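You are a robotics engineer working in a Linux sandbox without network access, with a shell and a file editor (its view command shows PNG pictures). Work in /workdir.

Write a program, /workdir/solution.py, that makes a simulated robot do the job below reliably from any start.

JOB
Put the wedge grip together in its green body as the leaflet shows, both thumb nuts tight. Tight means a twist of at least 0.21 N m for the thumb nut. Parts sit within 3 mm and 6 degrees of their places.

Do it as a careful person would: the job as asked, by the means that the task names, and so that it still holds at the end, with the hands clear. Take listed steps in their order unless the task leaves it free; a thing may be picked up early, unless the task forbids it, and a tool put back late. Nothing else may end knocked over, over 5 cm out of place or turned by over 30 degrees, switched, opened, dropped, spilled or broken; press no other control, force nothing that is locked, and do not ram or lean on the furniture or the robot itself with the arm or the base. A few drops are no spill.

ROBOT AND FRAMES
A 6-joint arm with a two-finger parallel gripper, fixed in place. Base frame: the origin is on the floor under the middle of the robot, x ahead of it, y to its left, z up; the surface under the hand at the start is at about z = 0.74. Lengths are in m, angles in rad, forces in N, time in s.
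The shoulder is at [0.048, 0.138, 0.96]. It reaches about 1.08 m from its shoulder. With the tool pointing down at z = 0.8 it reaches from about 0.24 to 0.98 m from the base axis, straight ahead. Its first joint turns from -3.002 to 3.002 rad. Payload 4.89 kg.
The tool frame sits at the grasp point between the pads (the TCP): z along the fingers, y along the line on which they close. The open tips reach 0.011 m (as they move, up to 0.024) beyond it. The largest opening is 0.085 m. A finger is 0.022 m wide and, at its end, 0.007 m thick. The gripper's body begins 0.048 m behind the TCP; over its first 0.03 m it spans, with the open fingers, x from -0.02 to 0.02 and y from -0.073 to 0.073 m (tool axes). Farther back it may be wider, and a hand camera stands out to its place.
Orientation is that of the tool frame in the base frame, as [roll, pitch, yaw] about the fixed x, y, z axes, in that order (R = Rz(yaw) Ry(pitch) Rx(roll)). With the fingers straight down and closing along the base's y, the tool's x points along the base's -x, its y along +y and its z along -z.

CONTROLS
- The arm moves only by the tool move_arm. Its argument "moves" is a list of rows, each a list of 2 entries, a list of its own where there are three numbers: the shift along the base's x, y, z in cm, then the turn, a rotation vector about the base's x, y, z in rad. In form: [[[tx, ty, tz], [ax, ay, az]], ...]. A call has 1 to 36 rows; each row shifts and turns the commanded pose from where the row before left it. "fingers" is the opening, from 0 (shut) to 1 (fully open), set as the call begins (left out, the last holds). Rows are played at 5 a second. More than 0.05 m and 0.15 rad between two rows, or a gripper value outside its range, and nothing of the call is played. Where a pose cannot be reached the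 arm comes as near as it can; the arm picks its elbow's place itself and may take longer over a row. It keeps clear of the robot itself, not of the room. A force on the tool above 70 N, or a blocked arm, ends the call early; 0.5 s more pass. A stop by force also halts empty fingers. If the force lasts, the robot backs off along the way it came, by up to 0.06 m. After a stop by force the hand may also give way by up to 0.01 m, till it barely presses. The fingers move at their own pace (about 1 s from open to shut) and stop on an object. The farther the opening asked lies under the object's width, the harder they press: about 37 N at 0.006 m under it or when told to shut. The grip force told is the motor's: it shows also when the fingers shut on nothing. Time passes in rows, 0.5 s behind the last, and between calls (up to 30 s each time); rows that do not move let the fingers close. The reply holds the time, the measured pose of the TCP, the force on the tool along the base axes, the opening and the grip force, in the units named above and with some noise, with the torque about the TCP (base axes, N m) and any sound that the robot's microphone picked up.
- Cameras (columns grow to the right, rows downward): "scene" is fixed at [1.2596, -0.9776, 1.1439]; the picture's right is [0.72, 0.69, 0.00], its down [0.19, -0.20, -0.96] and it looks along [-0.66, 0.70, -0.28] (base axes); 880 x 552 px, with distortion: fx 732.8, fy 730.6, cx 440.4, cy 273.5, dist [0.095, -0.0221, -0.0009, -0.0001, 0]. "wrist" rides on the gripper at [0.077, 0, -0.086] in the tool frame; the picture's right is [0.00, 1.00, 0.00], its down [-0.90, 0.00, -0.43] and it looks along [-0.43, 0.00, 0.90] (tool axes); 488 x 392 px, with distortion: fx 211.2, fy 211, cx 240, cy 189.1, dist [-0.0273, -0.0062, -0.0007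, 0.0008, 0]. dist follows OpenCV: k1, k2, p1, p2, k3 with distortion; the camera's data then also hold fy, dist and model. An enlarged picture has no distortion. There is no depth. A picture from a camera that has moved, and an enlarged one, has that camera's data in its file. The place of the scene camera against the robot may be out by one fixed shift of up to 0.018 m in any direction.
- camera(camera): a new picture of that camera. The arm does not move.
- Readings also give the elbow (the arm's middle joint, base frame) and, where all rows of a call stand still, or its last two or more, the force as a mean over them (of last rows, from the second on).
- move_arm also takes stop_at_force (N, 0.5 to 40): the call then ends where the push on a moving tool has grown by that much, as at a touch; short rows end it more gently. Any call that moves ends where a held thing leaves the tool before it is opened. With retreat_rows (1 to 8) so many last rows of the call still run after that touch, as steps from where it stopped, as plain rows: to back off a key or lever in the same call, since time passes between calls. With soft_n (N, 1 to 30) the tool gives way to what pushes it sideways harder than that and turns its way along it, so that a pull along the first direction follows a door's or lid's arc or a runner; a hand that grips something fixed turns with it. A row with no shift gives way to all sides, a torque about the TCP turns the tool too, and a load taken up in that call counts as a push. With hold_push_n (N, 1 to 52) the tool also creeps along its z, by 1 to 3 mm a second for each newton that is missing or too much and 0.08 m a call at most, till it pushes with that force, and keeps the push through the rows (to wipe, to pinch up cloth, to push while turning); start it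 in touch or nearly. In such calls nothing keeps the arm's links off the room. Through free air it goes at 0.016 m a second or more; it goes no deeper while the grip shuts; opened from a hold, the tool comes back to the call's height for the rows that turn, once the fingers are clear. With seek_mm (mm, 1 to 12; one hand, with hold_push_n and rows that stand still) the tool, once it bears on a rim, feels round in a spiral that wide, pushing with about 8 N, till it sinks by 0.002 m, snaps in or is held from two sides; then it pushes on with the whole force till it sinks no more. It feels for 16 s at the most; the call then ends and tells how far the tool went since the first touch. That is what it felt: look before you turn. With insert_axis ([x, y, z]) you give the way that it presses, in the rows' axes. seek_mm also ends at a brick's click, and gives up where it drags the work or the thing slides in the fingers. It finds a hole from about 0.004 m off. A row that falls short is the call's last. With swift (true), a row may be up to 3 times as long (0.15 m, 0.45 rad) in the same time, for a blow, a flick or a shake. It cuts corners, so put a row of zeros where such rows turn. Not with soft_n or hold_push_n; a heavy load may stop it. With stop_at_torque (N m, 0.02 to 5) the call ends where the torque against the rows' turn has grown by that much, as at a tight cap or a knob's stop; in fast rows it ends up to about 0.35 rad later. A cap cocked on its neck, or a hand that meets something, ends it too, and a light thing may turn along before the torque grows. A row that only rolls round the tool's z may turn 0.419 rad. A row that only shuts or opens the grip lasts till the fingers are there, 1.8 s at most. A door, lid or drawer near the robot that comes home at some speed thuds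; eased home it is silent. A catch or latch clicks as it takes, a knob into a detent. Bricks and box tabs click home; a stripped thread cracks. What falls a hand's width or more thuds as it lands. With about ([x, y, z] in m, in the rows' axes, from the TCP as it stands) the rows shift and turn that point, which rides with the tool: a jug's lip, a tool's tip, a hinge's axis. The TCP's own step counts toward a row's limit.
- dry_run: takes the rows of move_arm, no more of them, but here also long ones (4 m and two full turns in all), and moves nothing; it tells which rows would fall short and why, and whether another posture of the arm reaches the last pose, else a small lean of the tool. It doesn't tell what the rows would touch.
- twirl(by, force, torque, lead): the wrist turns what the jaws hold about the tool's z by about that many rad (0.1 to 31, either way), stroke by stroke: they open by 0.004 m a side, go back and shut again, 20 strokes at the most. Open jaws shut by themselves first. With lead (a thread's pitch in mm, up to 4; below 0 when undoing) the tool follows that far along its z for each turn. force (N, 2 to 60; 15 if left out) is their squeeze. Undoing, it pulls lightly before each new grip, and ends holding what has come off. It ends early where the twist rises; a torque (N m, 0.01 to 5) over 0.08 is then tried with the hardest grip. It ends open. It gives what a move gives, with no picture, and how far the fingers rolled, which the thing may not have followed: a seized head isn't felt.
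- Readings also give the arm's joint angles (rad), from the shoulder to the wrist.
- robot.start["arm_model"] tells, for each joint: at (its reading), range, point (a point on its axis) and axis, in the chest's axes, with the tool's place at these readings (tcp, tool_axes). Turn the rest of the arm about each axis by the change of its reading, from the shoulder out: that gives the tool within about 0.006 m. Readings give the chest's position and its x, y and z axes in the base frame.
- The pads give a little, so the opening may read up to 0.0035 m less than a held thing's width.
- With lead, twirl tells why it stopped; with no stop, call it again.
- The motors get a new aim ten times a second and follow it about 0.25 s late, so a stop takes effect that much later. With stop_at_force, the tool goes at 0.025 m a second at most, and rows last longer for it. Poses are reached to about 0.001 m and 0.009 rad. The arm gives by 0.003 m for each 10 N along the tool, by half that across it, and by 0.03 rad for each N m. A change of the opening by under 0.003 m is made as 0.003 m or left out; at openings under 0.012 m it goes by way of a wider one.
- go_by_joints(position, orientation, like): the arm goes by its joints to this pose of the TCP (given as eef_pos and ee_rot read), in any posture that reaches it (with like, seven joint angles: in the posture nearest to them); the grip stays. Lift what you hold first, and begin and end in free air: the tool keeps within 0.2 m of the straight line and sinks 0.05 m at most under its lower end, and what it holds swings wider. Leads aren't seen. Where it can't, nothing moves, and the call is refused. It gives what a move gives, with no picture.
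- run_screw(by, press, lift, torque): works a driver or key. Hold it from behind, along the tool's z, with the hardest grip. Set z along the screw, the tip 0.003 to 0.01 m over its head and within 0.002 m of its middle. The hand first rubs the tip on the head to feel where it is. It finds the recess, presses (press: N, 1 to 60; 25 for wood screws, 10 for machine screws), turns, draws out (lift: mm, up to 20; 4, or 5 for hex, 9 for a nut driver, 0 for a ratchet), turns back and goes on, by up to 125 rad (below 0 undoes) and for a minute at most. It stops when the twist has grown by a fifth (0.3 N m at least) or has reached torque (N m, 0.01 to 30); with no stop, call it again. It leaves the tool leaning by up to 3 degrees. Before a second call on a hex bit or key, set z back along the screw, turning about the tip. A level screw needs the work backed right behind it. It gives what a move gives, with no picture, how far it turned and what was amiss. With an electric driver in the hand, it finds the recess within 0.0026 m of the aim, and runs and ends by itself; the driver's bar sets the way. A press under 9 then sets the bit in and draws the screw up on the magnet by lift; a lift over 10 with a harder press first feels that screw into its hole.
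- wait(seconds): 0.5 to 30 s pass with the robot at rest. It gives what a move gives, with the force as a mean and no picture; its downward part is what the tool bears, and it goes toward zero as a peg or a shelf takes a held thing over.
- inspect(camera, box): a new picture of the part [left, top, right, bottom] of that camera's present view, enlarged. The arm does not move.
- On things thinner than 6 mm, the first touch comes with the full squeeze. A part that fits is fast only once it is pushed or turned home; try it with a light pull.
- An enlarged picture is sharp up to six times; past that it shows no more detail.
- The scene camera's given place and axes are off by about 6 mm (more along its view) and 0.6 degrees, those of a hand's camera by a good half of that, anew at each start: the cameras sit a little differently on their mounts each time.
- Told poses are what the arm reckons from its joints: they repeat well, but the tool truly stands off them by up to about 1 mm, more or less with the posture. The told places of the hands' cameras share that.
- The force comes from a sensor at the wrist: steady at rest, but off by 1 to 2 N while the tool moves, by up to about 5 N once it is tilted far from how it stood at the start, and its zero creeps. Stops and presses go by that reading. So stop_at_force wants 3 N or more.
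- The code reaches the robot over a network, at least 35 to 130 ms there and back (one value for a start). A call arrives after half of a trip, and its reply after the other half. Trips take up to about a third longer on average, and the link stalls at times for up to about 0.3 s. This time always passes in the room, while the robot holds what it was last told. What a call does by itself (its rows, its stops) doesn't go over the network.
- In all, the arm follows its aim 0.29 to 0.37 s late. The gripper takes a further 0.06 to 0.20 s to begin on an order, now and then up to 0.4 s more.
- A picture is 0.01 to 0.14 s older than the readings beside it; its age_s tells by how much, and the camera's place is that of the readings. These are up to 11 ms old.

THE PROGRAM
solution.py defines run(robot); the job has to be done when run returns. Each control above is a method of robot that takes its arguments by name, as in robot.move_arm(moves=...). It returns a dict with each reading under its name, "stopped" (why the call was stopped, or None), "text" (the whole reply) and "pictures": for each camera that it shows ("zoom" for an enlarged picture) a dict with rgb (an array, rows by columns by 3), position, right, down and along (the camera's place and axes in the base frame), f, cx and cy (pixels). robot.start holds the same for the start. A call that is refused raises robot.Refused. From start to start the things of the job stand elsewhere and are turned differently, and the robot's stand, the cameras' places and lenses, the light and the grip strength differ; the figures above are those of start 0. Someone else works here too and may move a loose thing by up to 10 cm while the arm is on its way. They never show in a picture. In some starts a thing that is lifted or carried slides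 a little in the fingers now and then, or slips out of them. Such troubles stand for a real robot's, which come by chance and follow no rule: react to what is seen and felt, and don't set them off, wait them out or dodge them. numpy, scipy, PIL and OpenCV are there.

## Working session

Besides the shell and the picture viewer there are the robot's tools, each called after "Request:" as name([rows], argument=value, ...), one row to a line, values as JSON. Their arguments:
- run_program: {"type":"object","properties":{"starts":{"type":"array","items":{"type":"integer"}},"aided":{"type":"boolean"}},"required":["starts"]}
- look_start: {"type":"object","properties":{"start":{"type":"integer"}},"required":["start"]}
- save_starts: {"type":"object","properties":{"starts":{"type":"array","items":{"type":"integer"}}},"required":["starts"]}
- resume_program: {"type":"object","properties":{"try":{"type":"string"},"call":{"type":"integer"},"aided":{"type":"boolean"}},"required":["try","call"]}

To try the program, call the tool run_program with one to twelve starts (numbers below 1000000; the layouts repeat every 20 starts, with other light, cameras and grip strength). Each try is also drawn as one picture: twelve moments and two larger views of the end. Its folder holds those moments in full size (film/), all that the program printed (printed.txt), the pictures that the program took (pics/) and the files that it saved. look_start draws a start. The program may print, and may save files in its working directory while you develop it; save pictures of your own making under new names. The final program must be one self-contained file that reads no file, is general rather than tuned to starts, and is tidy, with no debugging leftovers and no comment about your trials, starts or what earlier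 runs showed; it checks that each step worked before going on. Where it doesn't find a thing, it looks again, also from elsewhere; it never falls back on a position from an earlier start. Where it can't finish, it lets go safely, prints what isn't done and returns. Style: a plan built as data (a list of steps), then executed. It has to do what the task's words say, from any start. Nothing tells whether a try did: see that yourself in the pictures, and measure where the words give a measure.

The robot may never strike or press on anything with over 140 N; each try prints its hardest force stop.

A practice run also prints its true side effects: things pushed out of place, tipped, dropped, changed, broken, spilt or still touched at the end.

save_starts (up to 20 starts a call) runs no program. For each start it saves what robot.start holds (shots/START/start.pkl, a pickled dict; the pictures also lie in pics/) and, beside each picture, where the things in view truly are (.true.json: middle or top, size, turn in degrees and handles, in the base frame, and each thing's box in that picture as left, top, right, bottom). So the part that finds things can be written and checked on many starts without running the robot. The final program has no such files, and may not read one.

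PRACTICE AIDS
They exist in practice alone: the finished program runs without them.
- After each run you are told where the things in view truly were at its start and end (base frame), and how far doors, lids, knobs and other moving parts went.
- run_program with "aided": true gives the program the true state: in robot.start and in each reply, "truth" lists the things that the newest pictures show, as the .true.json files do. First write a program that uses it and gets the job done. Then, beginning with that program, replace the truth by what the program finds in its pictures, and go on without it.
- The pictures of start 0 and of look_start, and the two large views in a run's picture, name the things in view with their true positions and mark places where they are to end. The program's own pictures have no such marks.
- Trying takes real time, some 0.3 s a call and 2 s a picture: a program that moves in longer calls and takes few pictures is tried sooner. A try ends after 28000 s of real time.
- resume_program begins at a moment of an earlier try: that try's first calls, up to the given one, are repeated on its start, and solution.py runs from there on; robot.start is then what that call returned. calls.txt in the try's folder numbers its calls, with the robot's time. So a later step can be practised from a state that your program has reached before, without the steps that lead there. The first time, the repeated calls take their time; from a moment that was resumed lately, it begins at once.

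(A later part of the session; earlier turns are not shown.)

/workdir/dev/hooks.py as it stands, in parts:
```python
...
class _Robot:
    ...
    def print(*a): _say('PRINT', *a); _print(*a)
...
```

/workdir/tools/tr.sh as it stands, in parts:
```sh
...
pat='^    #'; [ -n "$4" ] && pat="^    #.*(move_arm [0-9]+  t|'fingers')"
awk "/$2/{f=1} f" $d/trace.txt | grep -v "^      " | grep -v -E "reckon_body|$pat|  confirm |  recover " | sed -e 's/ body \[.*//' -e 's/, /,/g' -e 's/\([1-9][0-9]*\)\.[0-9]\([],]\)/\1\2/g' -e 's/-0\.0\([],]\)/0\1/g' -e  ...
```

Request:
run_program(starts=[120,121,122,123,124,126,127,128,129,130])

```text
start 120: the program ran to its end; ended at 994 s after 355 calls; force stops 0; side effects: none; picture: runs/033_start120/film.png
truly, at the start (base frame, m): pusher block middle [0.538, -0.658, 0.757], turned 17.0 degrees; jaw carrier middle [0.589, -0.563, 0.765], turned -88.0 degrees; toothed jaw middle [0.765, -0.528, 0.759], turned 28.0 degrees; jaw carrier middle [0.49, -0.193, 0.757], turned -106.0 degrees; toothed jaw middle [0.411, -0.489, 0.759], turned 159.0 degrees; guide pin middle [0.5, -0.055, 0.773], turned 90.0 degrees; keeper plate middle [0.672, -0.045, 0.76], turned -90.0 degrees; guide pin middle [0.5, 0.005, 0.773], turned 90.0 degrees; keeper plate middle [0.598, -0.045, 0.76], turned 90.0 degrees; thumb nut middle [0.66, 0.065, 0.758], turned 90.0 degrees; thumb nut middle [0.596, 0.082, 0.758], turned 50.0 degrees; pin board middle [0.59, 0.005, 0.754], turned 90.0 degrees; wedge grip leaflet middle [0.339, -0.206, 0.873], turned 92.0 degrees; blue t-shirt middle [0.539, 0.234, 0.79], its own corners (two of the hem, then the upper outer ends) [[0.497, 0.138, 0.746], [0.515, 0.168, 0.745], [0.579, 0.137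, 0.774], [0.565, 0.139, 0.748]], the middle of its top edge [0.56, 0.29, 0.825], 12% lying open; grip body middle [0.599, -0.25, 0.774], turned 90.0 degrees; laundry tub middle [0.545, 0.238, 0.78], turned 90.0 degrees
truly, at the end (base frame, m): pusher block middle [0.569, -0.25, 0.773], turned -90.0 degrees; jaw carrier middle [0.61, -0.285, 0.773], turned -90.0 degrees; toothed jaw middle [0.61, -0.265, 0.779], turned -90.0 degrees; jaw carrier middle [0.61, -0.215, 0.773], turned 90.0 degrees; toothed jaw middle [0.61, -0.236, 0.779], turned 90.0 degrees; guide pin middle [0.61, -0.282, 0.781], turned 4.0 degrees; keeper plate middle [0.61, -0.309, 0.793], turned -90.0 degrees; guide pin middle [0.61, -0.218, 0.781], turned 16.0 degrees; keeper plate middle [0.61, -0.191, 0.793], turned 90.0 degrees; thumb nut middle [0.61, -0.172, 0.806], turned -14.0 degrees; thumb nut middle [0.61, -0.328, 0.806], turned -81.0 degrees; grip body middle [0.599, -0.25, 0.774], turned 90.0 degrees; jaw board middle [0.599, -0.505, 0.744], turned 92.0 degrees; wedge grip leaflet middle [0.34, -0.207, 0.873], turned 91.0 degrees; pin board middle [0.59, 0.005, 0.754], turned 90.0 degrees
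the wedge grip is together

start 121: the program ran to its end; ended at 836 s after 298 calls; force stops 0; side effects: none; picture: runs/033_start121/film.png
truly, at the start (base frame, m): pusher block middle [0.774, -0.042, 0.757], turned -31.0 degrees; jaw carrier middle [0.887, 0.086, 0.765], turned -38.0 degrees; toothed jaw middle [0.868, 0.017, 0.767], turned -162.0 degrees; jaw carrier middle [0.9, 0.237, 0.765], turned -8.0 degrees; toothed jaw middle [0.823, 0.052, 0.767], turned -99.0 degrees; guide pin middle [0.463, 0.385, 0.773], turned 135.0 degrees; keeper plate middle [0.578, 0.514, 0.76], turned -45.0 degrees; guide pin middle [0.421, 0.428, 0.773], turned 135.0 degrees; keeper plate middle [0.525, 0.462, 0.76], turned 135.0 degrees; thumb nut middle [0.512, 0.567, 0.758], turned 161.0 degrees; thumb nut middle [0.428, 0.52, 0.758], turned 135.0 degrees; blue t-shirt middle [0.286, 0.617, 0.79], its own corners (two of the hem, then the upper outer ends) [[0.325, 0.519, 0.746], [0.316, 0.553, 0.745], [0.383, 0.577, 0.774], [0.372, 0.568, 0.748]], the middle of its top edge [0.262, 0.671, 0.825], 12% lying open; laundry tub middle [0.288, 0.624, 0.78], turned 135.0 degrees; pin board middle [0.484, 0.491, 0.754], turned 135.0 degrees
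truly, at the end (base frame, m): pusher block middle [0.65, 0.296, 0.773], turned -45.0 degrees; jaw carrier middle [0.704, 0.301, 0.773], turned -45.0 degrees; toothed jaw middle [0.669, 0.335, 0.779], turned 135.0 degrees; jaw carrier middle [0.654, 0.35, 0.773], turned 135.0 degrees; toothed jaw middle [0.69, 0.316, 0.779], turned -45.0 degrees; guide pin middle [0.657, 0.348, 0.781], turned 62.0 degrees; keeper plate middle [0.721, 0.283, 0.793], turned -45.0 degrees; guide pin middle [0.702, 0.304, 0.781], turned 58.0 degrees; keeper plate middle [0.637, 0.367, 0.793], turned 135.0 degrees; thumb nut middle [0.624, 0.38, 0.806], turned 96.0 degrees; thumb nut middle [0.734, 0.27, 0.806], turned 42.0 degrees; grip body middle [0.671, 0.318, 0.774], turned 135.0 degrees; jaw board middle [0.849, 0.131, 0.744], turned 142.0 degrees; wedge grip leaflet middle [0.47, 0.138, 0.873], turned 136.0 degrees; pin board middle [0.484, 0.491, 0.754], turned 135.0 degrees
the wedge grip is together

start 122: the program ran to its end; ended at 1040 s after 377 calls; force stops 0; side effects: none; picture: runs/033_start122/film.png
truly, at the start (base frame, m): pusher block middle [0.517, -0.286, 0.75], turned -176.0 degrees; jaw carrier middle [0.578, -0.463, 0.765], turned -90.0 degrees; toothed jaw middle [0.402, -0.391, 0.759], turned 98.0 degrees; jaw carrier middle [0.675, -0.388, 0.765], turned -74.0 degrees; toothed jaw middle [0.612, -0.576, 0.759], turned 103.0 degrees; guide pin middle [0.5, 0.045, 0.773], turned 90.0 degrees; keeper plate middle [0.672, 0.055, 0.76], turned -90.0 degrees; guide pin middle [0.5, 0.105, 0.773], turned 90.0 degrees; keeper plate middle [0.598, 0.055, 0.76], turned 90.0 degrees; thumb nut middle [0.645, 0.177, 0.758], turned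 -102.0 degrees; thumb nut middle [0.564, 0.181, 0.758], turned 103.0 degrees; wedge grip leaflet middle [0.331, -0.121, 0.873], turned 92.0 degrees; jaw board middle [0.59, -0.405, 0.744], turned 90.0 degrees; grip body middle [0.599, -0.15, 0.774], turned 90.0 degrees
truly, at the end (base frame, m): pusher block middle [0.569, -0.15, 0.773], turned -90.0 degrees; jaw carrier middle [0.61, -0.185, 0.773], turned -90.0 degrees; toothed jaw middle [0.61, -0.165, 0.779], turned -90.0 degrees; jaw carrier middle [0.61, -0.115, 0.773], turned 90.0 degrees; toothed jaw middle [0.61, -0.136, 0.779], turned 90.0 degrees; guide pin middle [0.61, -0.119, 0.781], turned 14.0 degrees; keeper plate middle [0.61, -0.209, 0.793], turned -90.0 degrees; guide pin middle [0.61, -0.182, 0.781], turned 0.0 degrees; keeper plate middle [0.61, -0.09, 0.793], turned 90.0 degrees; thumb nut middle [0.61, -0.072, 0.806], turned 137.0 degrees; thumb nut middle [0.61, -0.228, 0.806], turned 48.0 degrees; grip body middle [0.6, -0.15, 0.774], turned 90.0 degrees; jaw board middle [0.59, -0.405, 0.744], turned 90.0 degrees; wedge grip leaflet middle [0.337, -0.121, 0.873], turned 91.0 degrees; pin board middle [0.59, 0.105, 0.754], turned 90.0 degrees
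left thumb nut: the fingers shut to 0.000 m on the thumb nut
left thumb nut: the thumb nut was not where it had been seen
the wedge grip is together

start 123: the program ran to its end; ended at 936 s after 358 calls; force stops 0; side effects: none; picture: runs/033_start123/film.png
truly, at the start (base frame, m): pusher block middle [0.688, 0.196, 0.765], turned 124.0 degrees; jaw carrier middle [0.786, 0.118, 0.765], turned -56.0 degrees; toothed jaw middle [0.576, 0.206, 0.759], turned -139.0 degrees; jaw carrier middle [0.942, 0.172, 0.759], turned 47.0 degrees; toothed jaw middle [0.798, 0.223, 0.767], turned -75.0 degrees; guide pin middle [0.357, 0.421, 0.773], turned 135.0 degrees; keeper plate middle [0.471, 0.55, 0.76], turned -45.0 degrees; guide pin middle [0.315, 0.463, 0.773], turned 135.0 degrees; keeper plate middle [0.419, 0.497, 0.76], turned 135.0 degrees; thumb nut middle [0.394, 0.605, 0.758], turned 116.0 degrees; thumb nut middle [0.329, 0.567, 0.758], turned 91.0 degrees; blue t-shirt middle [0.18, 0.652, 0.79], its own corners (two of the hem, then the upper outer ends) [[0.219, 0.555, 0.746], [0.21, 0.589, 0.745], [0.277, 0.612, 0.774], [0.266, 0.604, 0.748]], the middle of its top edge [0.155, 0.707, 0.825], 12% lying open; laundry tub middle [0.182, 0.66, 0.78], turned 135.0 degrees; pin board middle [0.378, 0.527, 0.754], turned 135.0 degrees
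truly, at the end (base frame, m): pusher block middle [0.544, 0.332, 0.773], turned 135.0 degrees; jaw carrier middle [0.598, 0.336, 0.773], turned -45.0 degrees; toothed jaw middle [0.583, 0.35, 0.779], turned -45.0 degrees; jaw carrier middle [0.548, 0.385, 0.773], turned 135.0 degrees; toothed jaw middle [0.563, 0.371, 0.779], turned 135.0 degrees; guide pin middle [0.595, 0.338, 0.781], turned 55.0 degrees; keeper plate middle [0.615, 0.319, 0.793], turned -45.0 degrees; guide pin middle [0.55, 0.383, 0.781], turned 45.0 degrees; keeper plate middle [0.531, 0.403, 0.793], turned 135.0 degrees; thumb nut middle [0.518, 0.416, 0.806], turned 35.0 degrees; thumb nut middle [0.628, 0.306, 0.806], turned -34.0 degrees; grip body middle [0.565, 0.353, 0.774], turned 135.0 degrees; jaw board middle [0.764, 0.173, 0.744], turned 124.0 degrees; wedge grip leaflet middle [0.371, 0.171, 0.873], turned 134.0 degrees; pin board middle [0.378, 0.527, 0.754], turned 135.0 degrees
right jaw carrier: the jaw carrier has left the fingers
left thumb nut: the arm was stopped on its way (stopped in row 5: the held thing left the tool; the commanded pose is now the measured one)
the wedge grip is together

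start 124: the program ran to its end; ended at 879 s after 312 calls; force stops 0; side effects: none; picture: runs/033_start124/film.png
truly, at the start (base frame, m): pusher block middle [0.618, 0.222, 0.757], turned 116.0 degrees; jaw carrier middle [0.842, 0.117, 0.765], turned -45.0 degrees; toothed jaw middle [0.872, 0.028, 0.759], turned 26.0 degrees; jaw carrier middle [0.859, 0.241, 0.765], turned 108.0 degrees; toothed jaw middle [0.607, -0.041, 0.759], turned 53.0 degrees; guide pin middle [0.428, 0.421, 0.773], turned 135.0 degrees; keeper plate middle [0.542, 0.55, 0.76], turned -45.0 degrees; guide pin middle [0.385, 0.463, 0.773], turned 135.0 degrees; keeper plate middle [0.49, 0.497, 0.76], turned 135.0 degrees; thumb nut middle [0.44, 0.613, 0.758], turned 17.0 degrees; thumb nut middle [0.392, 0.555, 0.758], turned 135.0 degrees; wedge grip leaflet middle [0.443, 0.168, 0.873], turned 133.0 degrees; grip body middle [0.636, 0.353, 0.774], turned 135.0 degrees; pin board middle [0.449, 0.527, 0.754], turned 135.0 degrees
truly, at the end (base frame, m): pusher block middle [0.614, 0.332, 0.773], turned 135.0 degrees; jaw carrier middle [0.669, 0.336, 0.773], turned -45.0 degrees; toothed jaw middle [0.634, 0.371, 0.779], turned 135.0 degrees; jaw carrier middle [0.62, 0.386, 0.773], turned 135.0 degrees; toothed jaw middle [0.655, 0.351, 0.779], turned -45.0 degrees; guide pin middle [0.622, 0.384, 0.781], turned 60.0 degrees; keeper plate middle [0.685, 0.319, 0.793], turned -45.0 degrees; guide pin middle [0.667, 0.339, 0.781], turned 37.0 degrees; keeper plate middle [0.602, 0.403, 0.793], turned 135.0 degrees; thumb nut middle [0.699, 0.306, 0.806], turned 1.0 degrees; thumb nut middle [0.588, 0.416, 0.806], turned 30.0 degrees; grip body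 middle [0.636, 0.353, 0.774], turned 135.0 degrees; jaw board middle [0.81, 0.166, 0.744], turned 135.0 degrees; wedge grip leaflet middle [0.443, 0.168, 0.873], turned 133.0 degrees; pin board middle [0.449, 0.527, 0.754], turned 135.0 degrees
the wedge grip is together

start 126: the program ran to its end; ended at 943 s after 341 calls; force stops 0; side effects: none; picture: runs/033_start126/film.png
truly, at the start (base frame, m): pusher block middle [0.347, -0.551, 0.757], turned 85.0 degrees; jaw carrier middle [0.574, -0.577, 0.765], turned -92.0 degrees; toothed jaw middle [0.533, -0.467, 0.767], turned 154.0 degrees; jaw carrier middle [0.731, -0.51, 0.762], turned -17.0 degrees; toothed jaw middle [0.745, -0.636, 0.759], turned 134.0 degrees; guide pin middle [0.5, -0.055, 0.773], turned 90.0 degrees; keeper plate middle [0.672, -0.045, 0.76], turned -90.0 degrees; guide pin middle [0.5, 0.005, 0.773], turned 90.0 degrees; keeper plate middle [0.598, -0.045, 0.76], turned 90.0 degrees; thumb nut middle [0.66, 0.065, 0.758], turned 90.0 degrees; thumb nut middle [0.611, 0.065, 0.758], turned -147.0 degrees; pin board middle [0.59, 0.005, 0.754], turned 90.0 degrees; blue t-shirt middle [0.539, 0.234, 0.79], its own corners (two of the hem, then the upper outer ends) [[0.497, 0.138, 0.746], [0.515, 0.168, 0.745], [0.579, 0.137, 0.774], [0.565, 0.139, 0.748]], the middle of its top edge [0.56, 0.29, 0.825], 12% lying open; wedge grip leaflet middle [0.345, -0.27, 0.873], turned 89.0 degrees; laundry tub middle [0.545, 0.238, 0.78], turned 90.0 degrees; grip body middle [0.599, -0.25, 0.774], turned 90.0 degrees
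truly, at the end (base frame, m): pusher block middle [0.569, -0.25, 0.773], turned 90.0 degrees; jaw carrier middle [0.61, -0.285, 0.773], turned -90.0 degrees; toothed jaw middle [0.61, -0.236, 0.779], turned 91.0 degrees; jaw carrier middle [0.61, -0.215, 0.773], turned 90.0 degrees; toothed jaw middle [0.61, -0.264, 0.779], turned -90.0 degrees; guide pin middle [0.61, -0.283, 0.781], turned 2.0 degrees; keeper plate middle [0.61, -0.309, 0.793], turned -90.0 degrees; guide pin middle [0.61, -0.219, 0.781], turned -165.0 degrees; keeper plate middle [0.61, -0.191, 0.793], turned 90.0 degrees; thumb nut middle [0.61, -0.172, 0.806], turned -14.0 degrees; thumb nut middle [0.61, -0.328, 0.806], turned 99.0 degrees; grip body middle [0.599, -0.25, 0.774], turned 90.0 degrees; jaw board middle [0.588, -0.519, 0.744], turned 88.0 degrees; wedge grip leaflet middle [0.345, -0.27, 0.873], turned 89.0 degrees; pin board middle [0.59, 0.005, 0.754], turned 90.0 degrees
the wedge grip is together

start 127: the program ran to its end; ended at 880 s after 325 calls; force stops 0; side effects: none; picture: runs/033_start127/film.png
truly, at the start (base frame, m): pusher block middle [0.478, -0.302, 0.765], turned 75.0 degrees; jaw carrier middle [0.566, -0.413, 0.765], turned -93.0 degrees; toothed jaw middle [0.76, -0.322, 0.759], turned 83.0 degrees; jaw carrier middle [0.652, -0.334, 0.765], turned -32.0 degrees; toothed jaw middle [0.628, -0.502, 0.759], turned 129.0 degrees; guide pin middle [0.499, 0.1, 0.773], turned 88.0 degrees; keeper plate middle [0.671, 0.103, 0.76], turned -92.0 degrees; guide pin middle [0.502, 0.16, 0.773], turned 88.0 degrees; keeper plate middle [0.597, 0.106, 0.76], turned 88.0 degrees; thumb nut middle [0.653, 0.179, 0.758], turned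 56.0 degrees; thumb nut middle [0.588, 0.234, 0.758], turned -11.0 degrees; blue t-shirt middle [0.539, 0.384, 0.79], its own corners (two of the hem, then the upper outer ends) [[0.497, 0.288, 0.746], [0.515, 0.318, 0.745], [0.579, 0.287, 0.774], [0.565, 0.289, 0.748]], the middle of its top edge [0.56, 0.44, 0.825], 12% lying open; laundry tub middle [0.545, 0.388, 0.78], turned 90.0 degrees; pin board middle [0.592, 0.156, 0.754], turned 88.0 degrees
truly, at the end (base frame, m): pusher block middle [0.569, -0.1, 0.773], turned -90.0 degrees; jaw carrier middle [0.61, -0.135, 0.773], turned -90.0 degrees; toothed jaw middle [0.611, -0.115, 0.779], turned -90.0 degrees; jaw carrier middle [0.61, -0.065, 0.773], turned 90.0 degrees; toothed jaw middle [0.61, -0.086, 0.779], turned 90.0 degrees; guide pin middle [0.61, -0.132, 0.781], turned -2.0 degrees; keeper plate middle [0.61, -0.159, 0.793], turned -89.0 degrees; guide pin middle [0.61, -0.068, 0.781], turned 2.0 degrees; keeper plate middle [0.61, -0.041, 0.793], turned 90.0 degrees; thumb nut middle [0.61, -0.022, 0.806], turned -4.0 degrees; thumb nut middle [0.61, -0.178, 0.806], turned -161.0 degrees; grip body middle [0.599, -0.1, 0.774], turned 90.0 degrees; wedge grip leaflet middle [0.365, -0.135, 0.873], turned 88.0 degrees; jaw board middle [0.58, -0.356, 0.744], turned 87.0 degrees; pin board middle [0.592, 0.156, 0.754], turned 88.0 degrees
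the wedge grip is together

start 128: the program ran to its end; ended at 1185 s after 438 calls; force stops 0; side effects: none; picture: runs/033_start128/film.png
truly, at the start (base frame, m): pusher block middle [0.666, -0.586, 0.762], turned 115.0 degrees; jaw carrier middle [0.578, -0.513, 0.765], turned -90.0 degrees; toothed jaw middle [0.573, -0.33, 0.748], turned -97.0 degrees; jaw carrier middle [0.505, -0.635, 0.757], turned -111.0 degrees; toothed jaw middle [0.445, -0.365, 0.748], turned 111.0 degrees; guide pin middle [0.5, -0.005, 0.773], turned 90.0 degrees; keeper plate middle [0.672, 0.005, 0.76], turned -90.0 degrees; guide pin middle [0.5, 0.055, 0.773], turned 90.0 degrees; keeper plate middle [0.598, 0.005, 0.76], turned 90.0 degrees; thumb nut middle [0.644, 0.123, 0.758], turned -164.0 degrees; thumb nut middle [0.57, 0.115, 0.758], turned 90.0 degrees; blue t-shirt middle [0.539, 0.283, 0.79], its own corners (two of the hem, then the upper outer ends) [[0.497, 0.187, 0.746], [0.515, 0.218, 0.745], [0.579, 0.187, 0.774], [0.565, 0.188, 0.748]], the middle of its top edge [0.56, 0.339, 0.825], 12% lying open; pin board middle [0.59, 0.055, 0.754], turned 90.0 degrees; laundry tub middle [0.545, 0.288, 0.78], turned 90.0 degrees; grip body middle [0.599, -0.2, 0.774], turned 90.0 degrees; wedge grip leaflet middle [0.328, -0.196, 0.873], turned 89.0 degrees
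truly, at the end (base frame, m): pusher block middle [0.569, -0.2, 0.773], turned 90.0 degrees; jaw carrier middle [0.61, -0.235, 0.773], turned -90.0 degrees; toothed jaw middle [0.61, -0.186, 0.779], turned 90.0 degrees; jaw carrier middle [0.61, -0.166, 0.773], turned 90.0 degrees; toothed jaw middle [0.61, -0.215, 0.779], turned -90.0 degrees; guide pin middle [0.61, -0.232, 0.781], turned 16.0 degrees; keeper plate middle [0.61, -0.259, 0.793], turned -90.0 degrees; guide pin middle [0.61, -0.169, 0.781], turned 14.0 degrees; keeper plate middle [0.61, -0.141, 0.793], turned 90.0 degrees; thumb nut middle [0.61, -0.278, 0.806], turned 85.0 degrees; thumb nut middle [0.61, -0.122, 0.806], turned -13.0 degrees; grip body middle [0.599, -0.2, 0.774], turned 90.0 degrees; jaw board middle [0.59, -0.455, 0.744], turned 90.0 degrees; wedge grip leaflet middle [0.331, -0.197, 0.873], turned 88.0 degrees; pin board middle [0.59, 0.055, 0.754], turned 90.0 degrees
right toothed jaw: the toothed jaw has left the fingers
left thumb nut: the thumb nut has left the fingers
left thumb nut: the thumb nut has left the fingers
the wedge grip is together

start 129: the program ran to its end; ended at 825 s after 310 calls; force stops 0; side effects: none; picture: runs/033_start129/film.png
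truly, at the start (base frame, m): pusher block middle [0.747, 0.222, 0.765], turned -107.0 degrees; jaw carrier middle [0.877, 0.152, 0.765], turned -45.0 degrees; toothed jaw middle [0.924, 0.28, 0.767], turned -162.0 degrees; jaw carrier middle [0.936, 0.052, 0.757], turned -166.0 degrees; toothed jaw middle [0.802, 0.123, 0.767], turned 71.0 degrees; guide pin middle [0.463, 0.456, 0.773], turned 135.0 degrees; keeper plate middle [0.578, 0.585, 0.76], turned -45.0 degrees; guide pin middle [0.421, 0.499, 0.773], turned 135.0 degrees; keeper plate middle [0.525, 0.532, 0.76], turned 135.0 degrees; thumb nut middle [0.491, 0.654, 0.758], turned 135.0 degrees; thumb nut middle [0.428, 0.591, 0.758], turned 135.0 degrees; wedge grip leaflet middle [0.483, 0.209, 0.873], turned 133.0 degrees
truly, at the end (base frame, m): pusher block middle [0.65, 0.367, 0.773], turned 135.0 degrees; jaw carrier middle [0.704, 0.371, 0.773], turned -45.0 degrees; toothed jaw middle [0.69, 0.386, 0.779], turned -45.0 degrees; jaw carrier middle [0.654, 0.421, 0.773], turned 135.0 degrees; toothed jaw middle [0.669, 0.406, 0.779], turned 135.0 degrees; guide pin middle [0.702, 0.373, 0.781], turned 48.0 degrees; keeper plate middle [0.721, 0.354, 0.793], turned -45.0 degrees; guide pin middle [0.657, 0.419, 0.781], turned 49.0 degrees; keeper plate middle [0.637, 0.438, 0.793], turned 135.0 degrees; thumb nut middle [0.624, 0.451, 0.806], turned 63.0 degrees; thumb nut middle [0.734, 0.341, 0.806], turned 64.0 degrees; grip body middle [0.671, 0.389, 0.774], turned 135.0 degrees; jaw board middle [0.845, 0.202, 0.744], turned 135.0 degrees; wedge grip leaflet middle [0.483, 0.209, 0.873], turned 133.0 degrees; pin board middle [0.484, 0.562, 0.754], turned 135.0 degrees
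the wedge grip is together

start 130: the program ran to its end; ended at 1053 s after 382 calls; force stops 0; side effects: none; picture: runs/033_start130/film.png
truly, at the start (base frame, m): pusher block middle [0.679, 0.152, 0.75], turned 39.0 degrees; jaw carrier middle [0.842, 0.046, 0.765], turned -45.0 degrees; toothed jaw middle [0.892, 0.207, 0.765], turned 140.0 degrees; jaw carrier middle [0.918, -0.021, 0.757], turned -6.0 degrees; toothed jaw middle [0.961, 0.187, 0.759], turned -130.0 degrees; guide pin middle [0.428, 0.35, 0.773], turned 135.0 degrees; keeper plate middle [0.542, 0.479, 0.76], turned -45.0 degrees; guide pin middle [0.385, 0.392, 0.773], turned 135.0 degrees; keeper plate middle [0.49, 0.426, 0.76], turned 135.0 degrees; thumb nut middle [0.421, 0.527, 0.758], turned -72.0 degrees; thumb nut middle [0.392, 0.484, 0.758], turned 135.0 degrees; wedge grip leaflet middle [0.444, 0.114, 0.873], turned 134.0 degrees; grip body middle [0.636, 0.282, 0.774], turned 135.0 degrees; jaw board middle [0.81, 0.095, 0.744], turned 135.0 degrees; pin board middle [0.449, 0.456, 0.754], turned 135.0 degrees
truly, at the end (base frame, m): pusher block middle [0.614, 0.261, 0.773], turned -45.0 degrees; jaw carrier middle [0.668, 0.265, 0.773], turned -45.0 degrees; toothed jaw middle [0.634, 0.3, 0.779], turned 135.0 degrees; jaw carrier middle [0.62, 0.315, 0.773], turned 135.0 degrees; toothed jaw middle [0.654, 0.28, 0.779], turned -46.0 degrees; guide pin middle [0.666, 0.267, 0.781], turned 61.0 degrees; keeper plate middle [0.686, 0.249, 0.793], turned -45.0 degrees; guide pin middle [0.622, 0.313, 0.781], turned 59.0 degrees; keeper plate middle [0.602, 0.331, 0.793], turned 135.0 degrees; thumb nut middle [0.699, 0.235, 0.806],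 turned -61.0 degrees; thumb nut middle [0.588, 0.345, 0.806], turned 31.0 degrees; grip body middle [0.636, 0.282, 0.774], turned 135.0 degrees; jaw board middle [0.81, 0.095, 0.744], turned 135.0 degrees; wedge grip leaflet middle [0.444, 0.114, 0.873], turned 134.0 degrees; pin board middle [0.449, 0.456, 0.754], turned 135.0 degrees
the wedge grip is together
```

```bash
cd /workdir; ls runs/033_start122; for d in runs/033_*; do echo "$d seats: $(grep -c SEAT $d/trace.txt) maxoff $(grep SEAT $d/trace.txt | sed 's/.*off \[\(.*\)\] deg \([0-9.]*\) views \[\(.*\)\].*/\1;\2;\3/' | python3 -c "
import sys
r=[l.strip().split(';') for l in sys.stdin]
print(max(abs(float(x)) for a,_,_ in r for x in a.split(',')), 'looks', max(len(v.split(',')) for _,_,v in r))") press: $(grep -o 'hardest press[^N]*N' $d/trace.txt | tail -1) seek $(grep -c seek_mm $d/trace.txt) setdowns $(grep -c ' set_down ' $d/trace.txt) drag $(grep -c draw_out $d/trace.txt) scene $(grep -m1 -o 'scene [TF][a-z]*' $d/trace.txt) cpu $(grep -o '\[[0-9.]*s #' $d/trace.txt | tr -d '[s#' | sort -n | tail -1) surveypics $(grep -m1 ' survey ' $d/trace.txt | grep -o 'pics [0-9]*')"; done
```

```text
calls.txt
film
film.png
log.pkl
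pics
printed.txt
solution.py
trace.txt
runs/033_start120 seats: 11 maxoff 0.4 looks 2 press:  seek 0 setdowns 3 drag 0 scene scene True cpu 109.6  surveypics pics 30
runs/033_start121 seats: 11 maxoff 1.5 looks 2 press:  seek 0 setdowns 0 drag 0 scene scene True cpu 88.0  surveypics pics 27
runs/033_start122 seats: 11 maxoff 0.8 looks 2 press:  seek 0 setdowns 3 drag 0 scene scene True cpu 98.6  surveypics pics 29
runs/033_start123 seats: 11 maxoff 0.5 looks 2 press:  seek 0 setdowns 1 drag 0 scene scene True cpu 74.0  surveypics pics 25
runs/033_start124 seats: 11 maxoff 1.2 looks 2 press:  seek 0 setdowns 1 drag 0 scene scene True cpu 89.4  surveypics pics 26
runs/033_start126 seats: 11 maxoff 1.0 looks 2 press:  seek 0 setdowns 3 drag 0 scene scene True cpu 57.9  surveypics pics 26
runs/033_start127 seats: 11 maxoff 0.8 looks 2 press:  seek 1 setdowns 1 drag 0 scene scene True cpu 50.8  surveypics pics 25
runs/033_start128 seats: 11 maxoff 0.6 looks 2 press:  seek 0 setdowns 4 drag 0 scene scene True cpu 71.6  surveypics pics 26
runs/033_start129 seats: 11 maxoff 0.6 looks 2 press:  seek 0 setdowns 1 drag 0 scene scene True cpu 74.4  surveypics pics 26
runs/033_start130 seats: 11 maxoff 0.9 looks 2 press:  seek 0 setdowns 5 drag 0 scene scene True cpu 152.7  surveypics pics 30
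```

View /workdir/runs/033_start128/film.png

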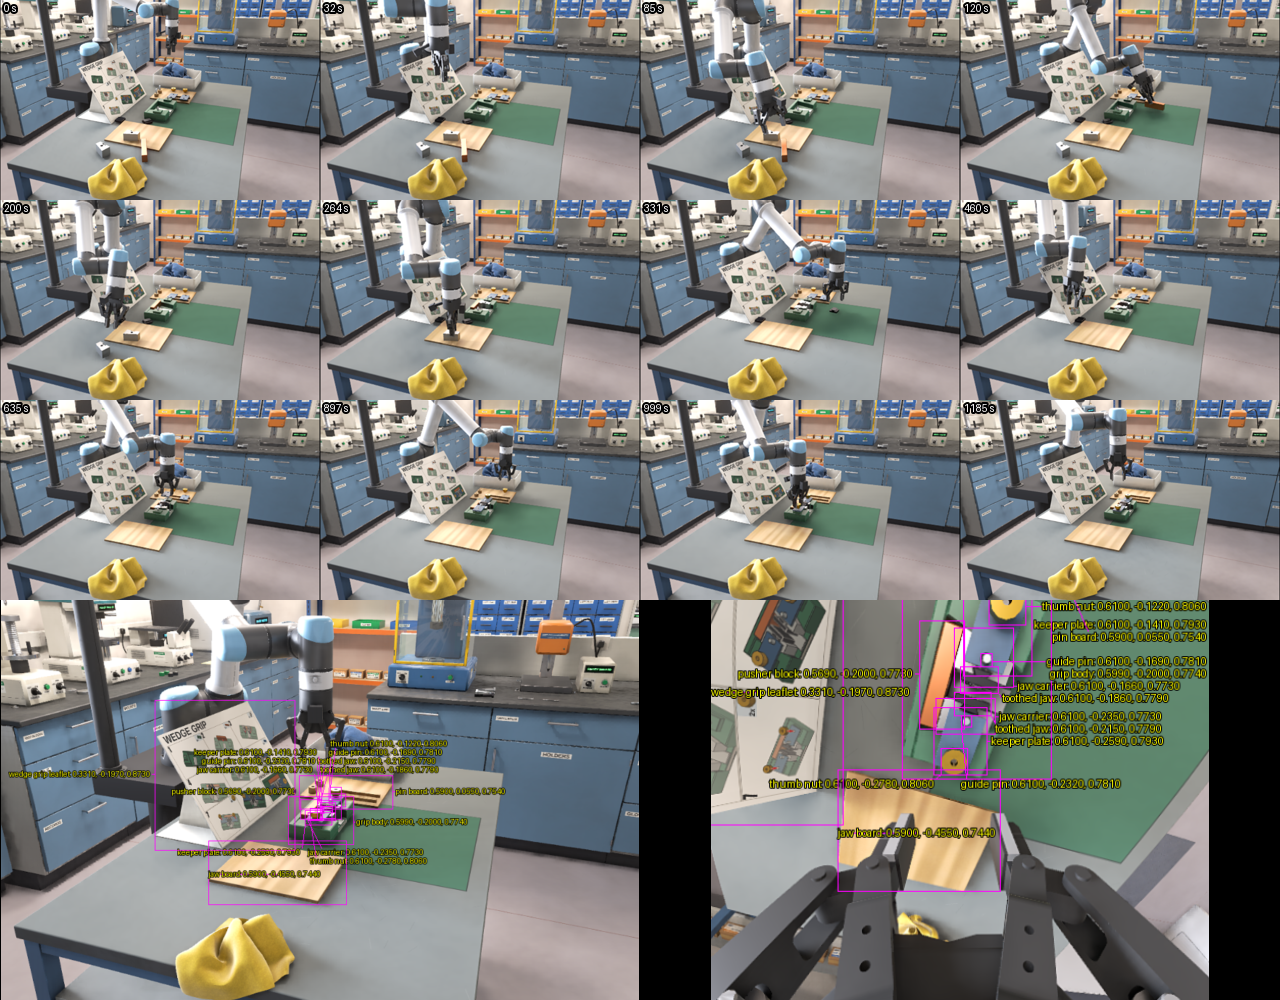

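```bash
cd /workdir; n=$(grep -n seek_mm runs/033_start127/trace.txt | cut -d: -f1); sed -n "$((n-26)),$((n+6))p" runs/033_start127/trace.txt | grep -v reckon | sed -e 's/, /,/g' -e 's/; the commanded.*//' -e 's/the force on the tool changed by as much as was asked/touch/' | cut -c1-230
```

```text
    #240 move_arm 3 {'fingers': 0.68} t 421.4 [670.9,12.8,836.5] F [0.1,-1.3,0.6] w 0.0584 0.1 
    #241 move_arm 6  t 423.4 [670.1,103.3,839.4] F [0.2,0.1,-0.1] w 0.0584 0.1 
  examine [0.1s #242] True keeper plate [672.0,129.5,759.3][0.0,-0.0,-92.2] views [109,110] [0.59,0.85] 
    #243 move_arm 2  t 424.8 [671.0,102.4,839.2] F [0.2,0.1,0.0] w 0.0584 0.1 
    #244 move_arm 16 {'stop_at_force': 6} t 428.7 [671.1,102.2,779.4] F [-0.3,0.6,0.2] w 0.0584 0.1 
  reach_round [0.5s #244] cost 0.48 seats True w 44 open 58 rel 52 pick [671.0,102.5,779.5][180.0,0.0,87.8] end [609.3,-159.4,813.8][179.8,0.0,90.1]
    #245 move_arm 6 {'fingers': 0.0} t 431.4 [671.1,102.2,779.6] F [-0.1,0.2,0.3] w 0.044 35.5 
    #246 move_arm 12 {'stop_at_force': 18} t 434.6 [670.7,102.2,818.9] F [0.6,0.5,-1.7] w 0.044 36.3 
    #247 move_arm 14  t 438.3 [609.0,-159.2,845.8] F [1.2,0.2,-2.0] w 0.044 35.8 
  look_at_grip [0.4s #250] grip [27.6,-0.3,19.4][-179.5,-0.1,-180.0] views [112,113] [0.91,0.82] 
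    #251 move_arm 2  t 440.3 [609.7,-160.0,833.2] F [0.6,-0.3,-1.3] w 0.044 35.5 
  look_at_grip [0.4s #254] grip [27.8,-0.6,18.9][-179.5,-0.1,-180.0] views [115,116] [0.89,0.85] 
    #255 move_arm 2  t 442.4 [610.8,-159.8,833.2] F [0.0,0.3,-0.9] w 0.044 36.0 
    #256 move_arm 7 {'stop_at_force': 8} t 444.3 [610.5,-160.0,817.5] F [0.0,0.6,0.3] w 0.044 35.3 stopped in row 7: touch
    #257 move_arm 3 {'stop_at_force': 14} t 445.7 [610.5,-159.8,817.1] F [0.3,0.8,-0.3] w 0.044 35.3 stopped in row 3: touch
    #258 move_arm 6 {'stop_at_force': 25} t 447.6 [610.5,-160.2,833.6] F [0.8,-0.7,-1.6] w 0.044 36.2 
  look_at_grip [0.4s #261] grip [27.7,-0.3,19.7][-179.6,0.8,180.0] views [118,119] [0.89,0.85] 
    #262 move_arm 2  t 449.7 [609.7,-159.9,833.7] F [0.3,-0.5,-1.6] w 0.044 35.5 
  look_at_grip [0.5s #265] grip [27.4,-0.5,19.4][-179.6,0.8,-180.0] views [121,122] [0.89,0.86] 
    #266 move_arm 2  t 451.8 [610.9,-160.2,833.4] F [0.3,-0.4,-1.6] w 0.044 35.4 
    #267 move_arm 7 {'stop_at_force': 8} t 453.8 [610.8,-160.1,817.5] F [0.1,0.5,0.0] w 0.044 36.4 stopped in row 7: touch
    #268 move_arm 3 {'stop_at_force': 14} t 455.2 [610.7,-160.2,816.7] F [0.1,-0.3,-0.4] w 0.044 36.2 stopped in row 3: touch
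    #269 move_arm 4 {'hold_push_n': 10,'seek_mm': 3} t 464.8 [610.0,-160.6,812.3] F [0.6,0.0,0.5] w 0.044 35.6 stopped in row 4: it sank and bears again,or is held from two sides
  insert [2.5s #269] height 0.1
    #270 move_arm 3 {'fingers': 0.61} t 466.3 [610.0,-160.5,812.2] F [1.3,0.0,0.3] w 0.0524 0.1 
    #271 move_arm 15 {'stop_at_force': 12} t 470.0 [610.8,-162.3,865.8] F [0.4,-0.1,-0.7] w 0.0524 0.1 
  SEAT left keeper plate off [-0.1,-0.2,-0.0] deg 0.7 views [123,124] 
STEP right thumb nut # 273
  choose [0.6s #273] cost 0.33 seats True w 29 open 43 rel 37 pick [587.2,233.5,780.0][180.0,0.0,-88.6] end [609.2,-22.3,828.5][180.0,0.1,150.0]
```

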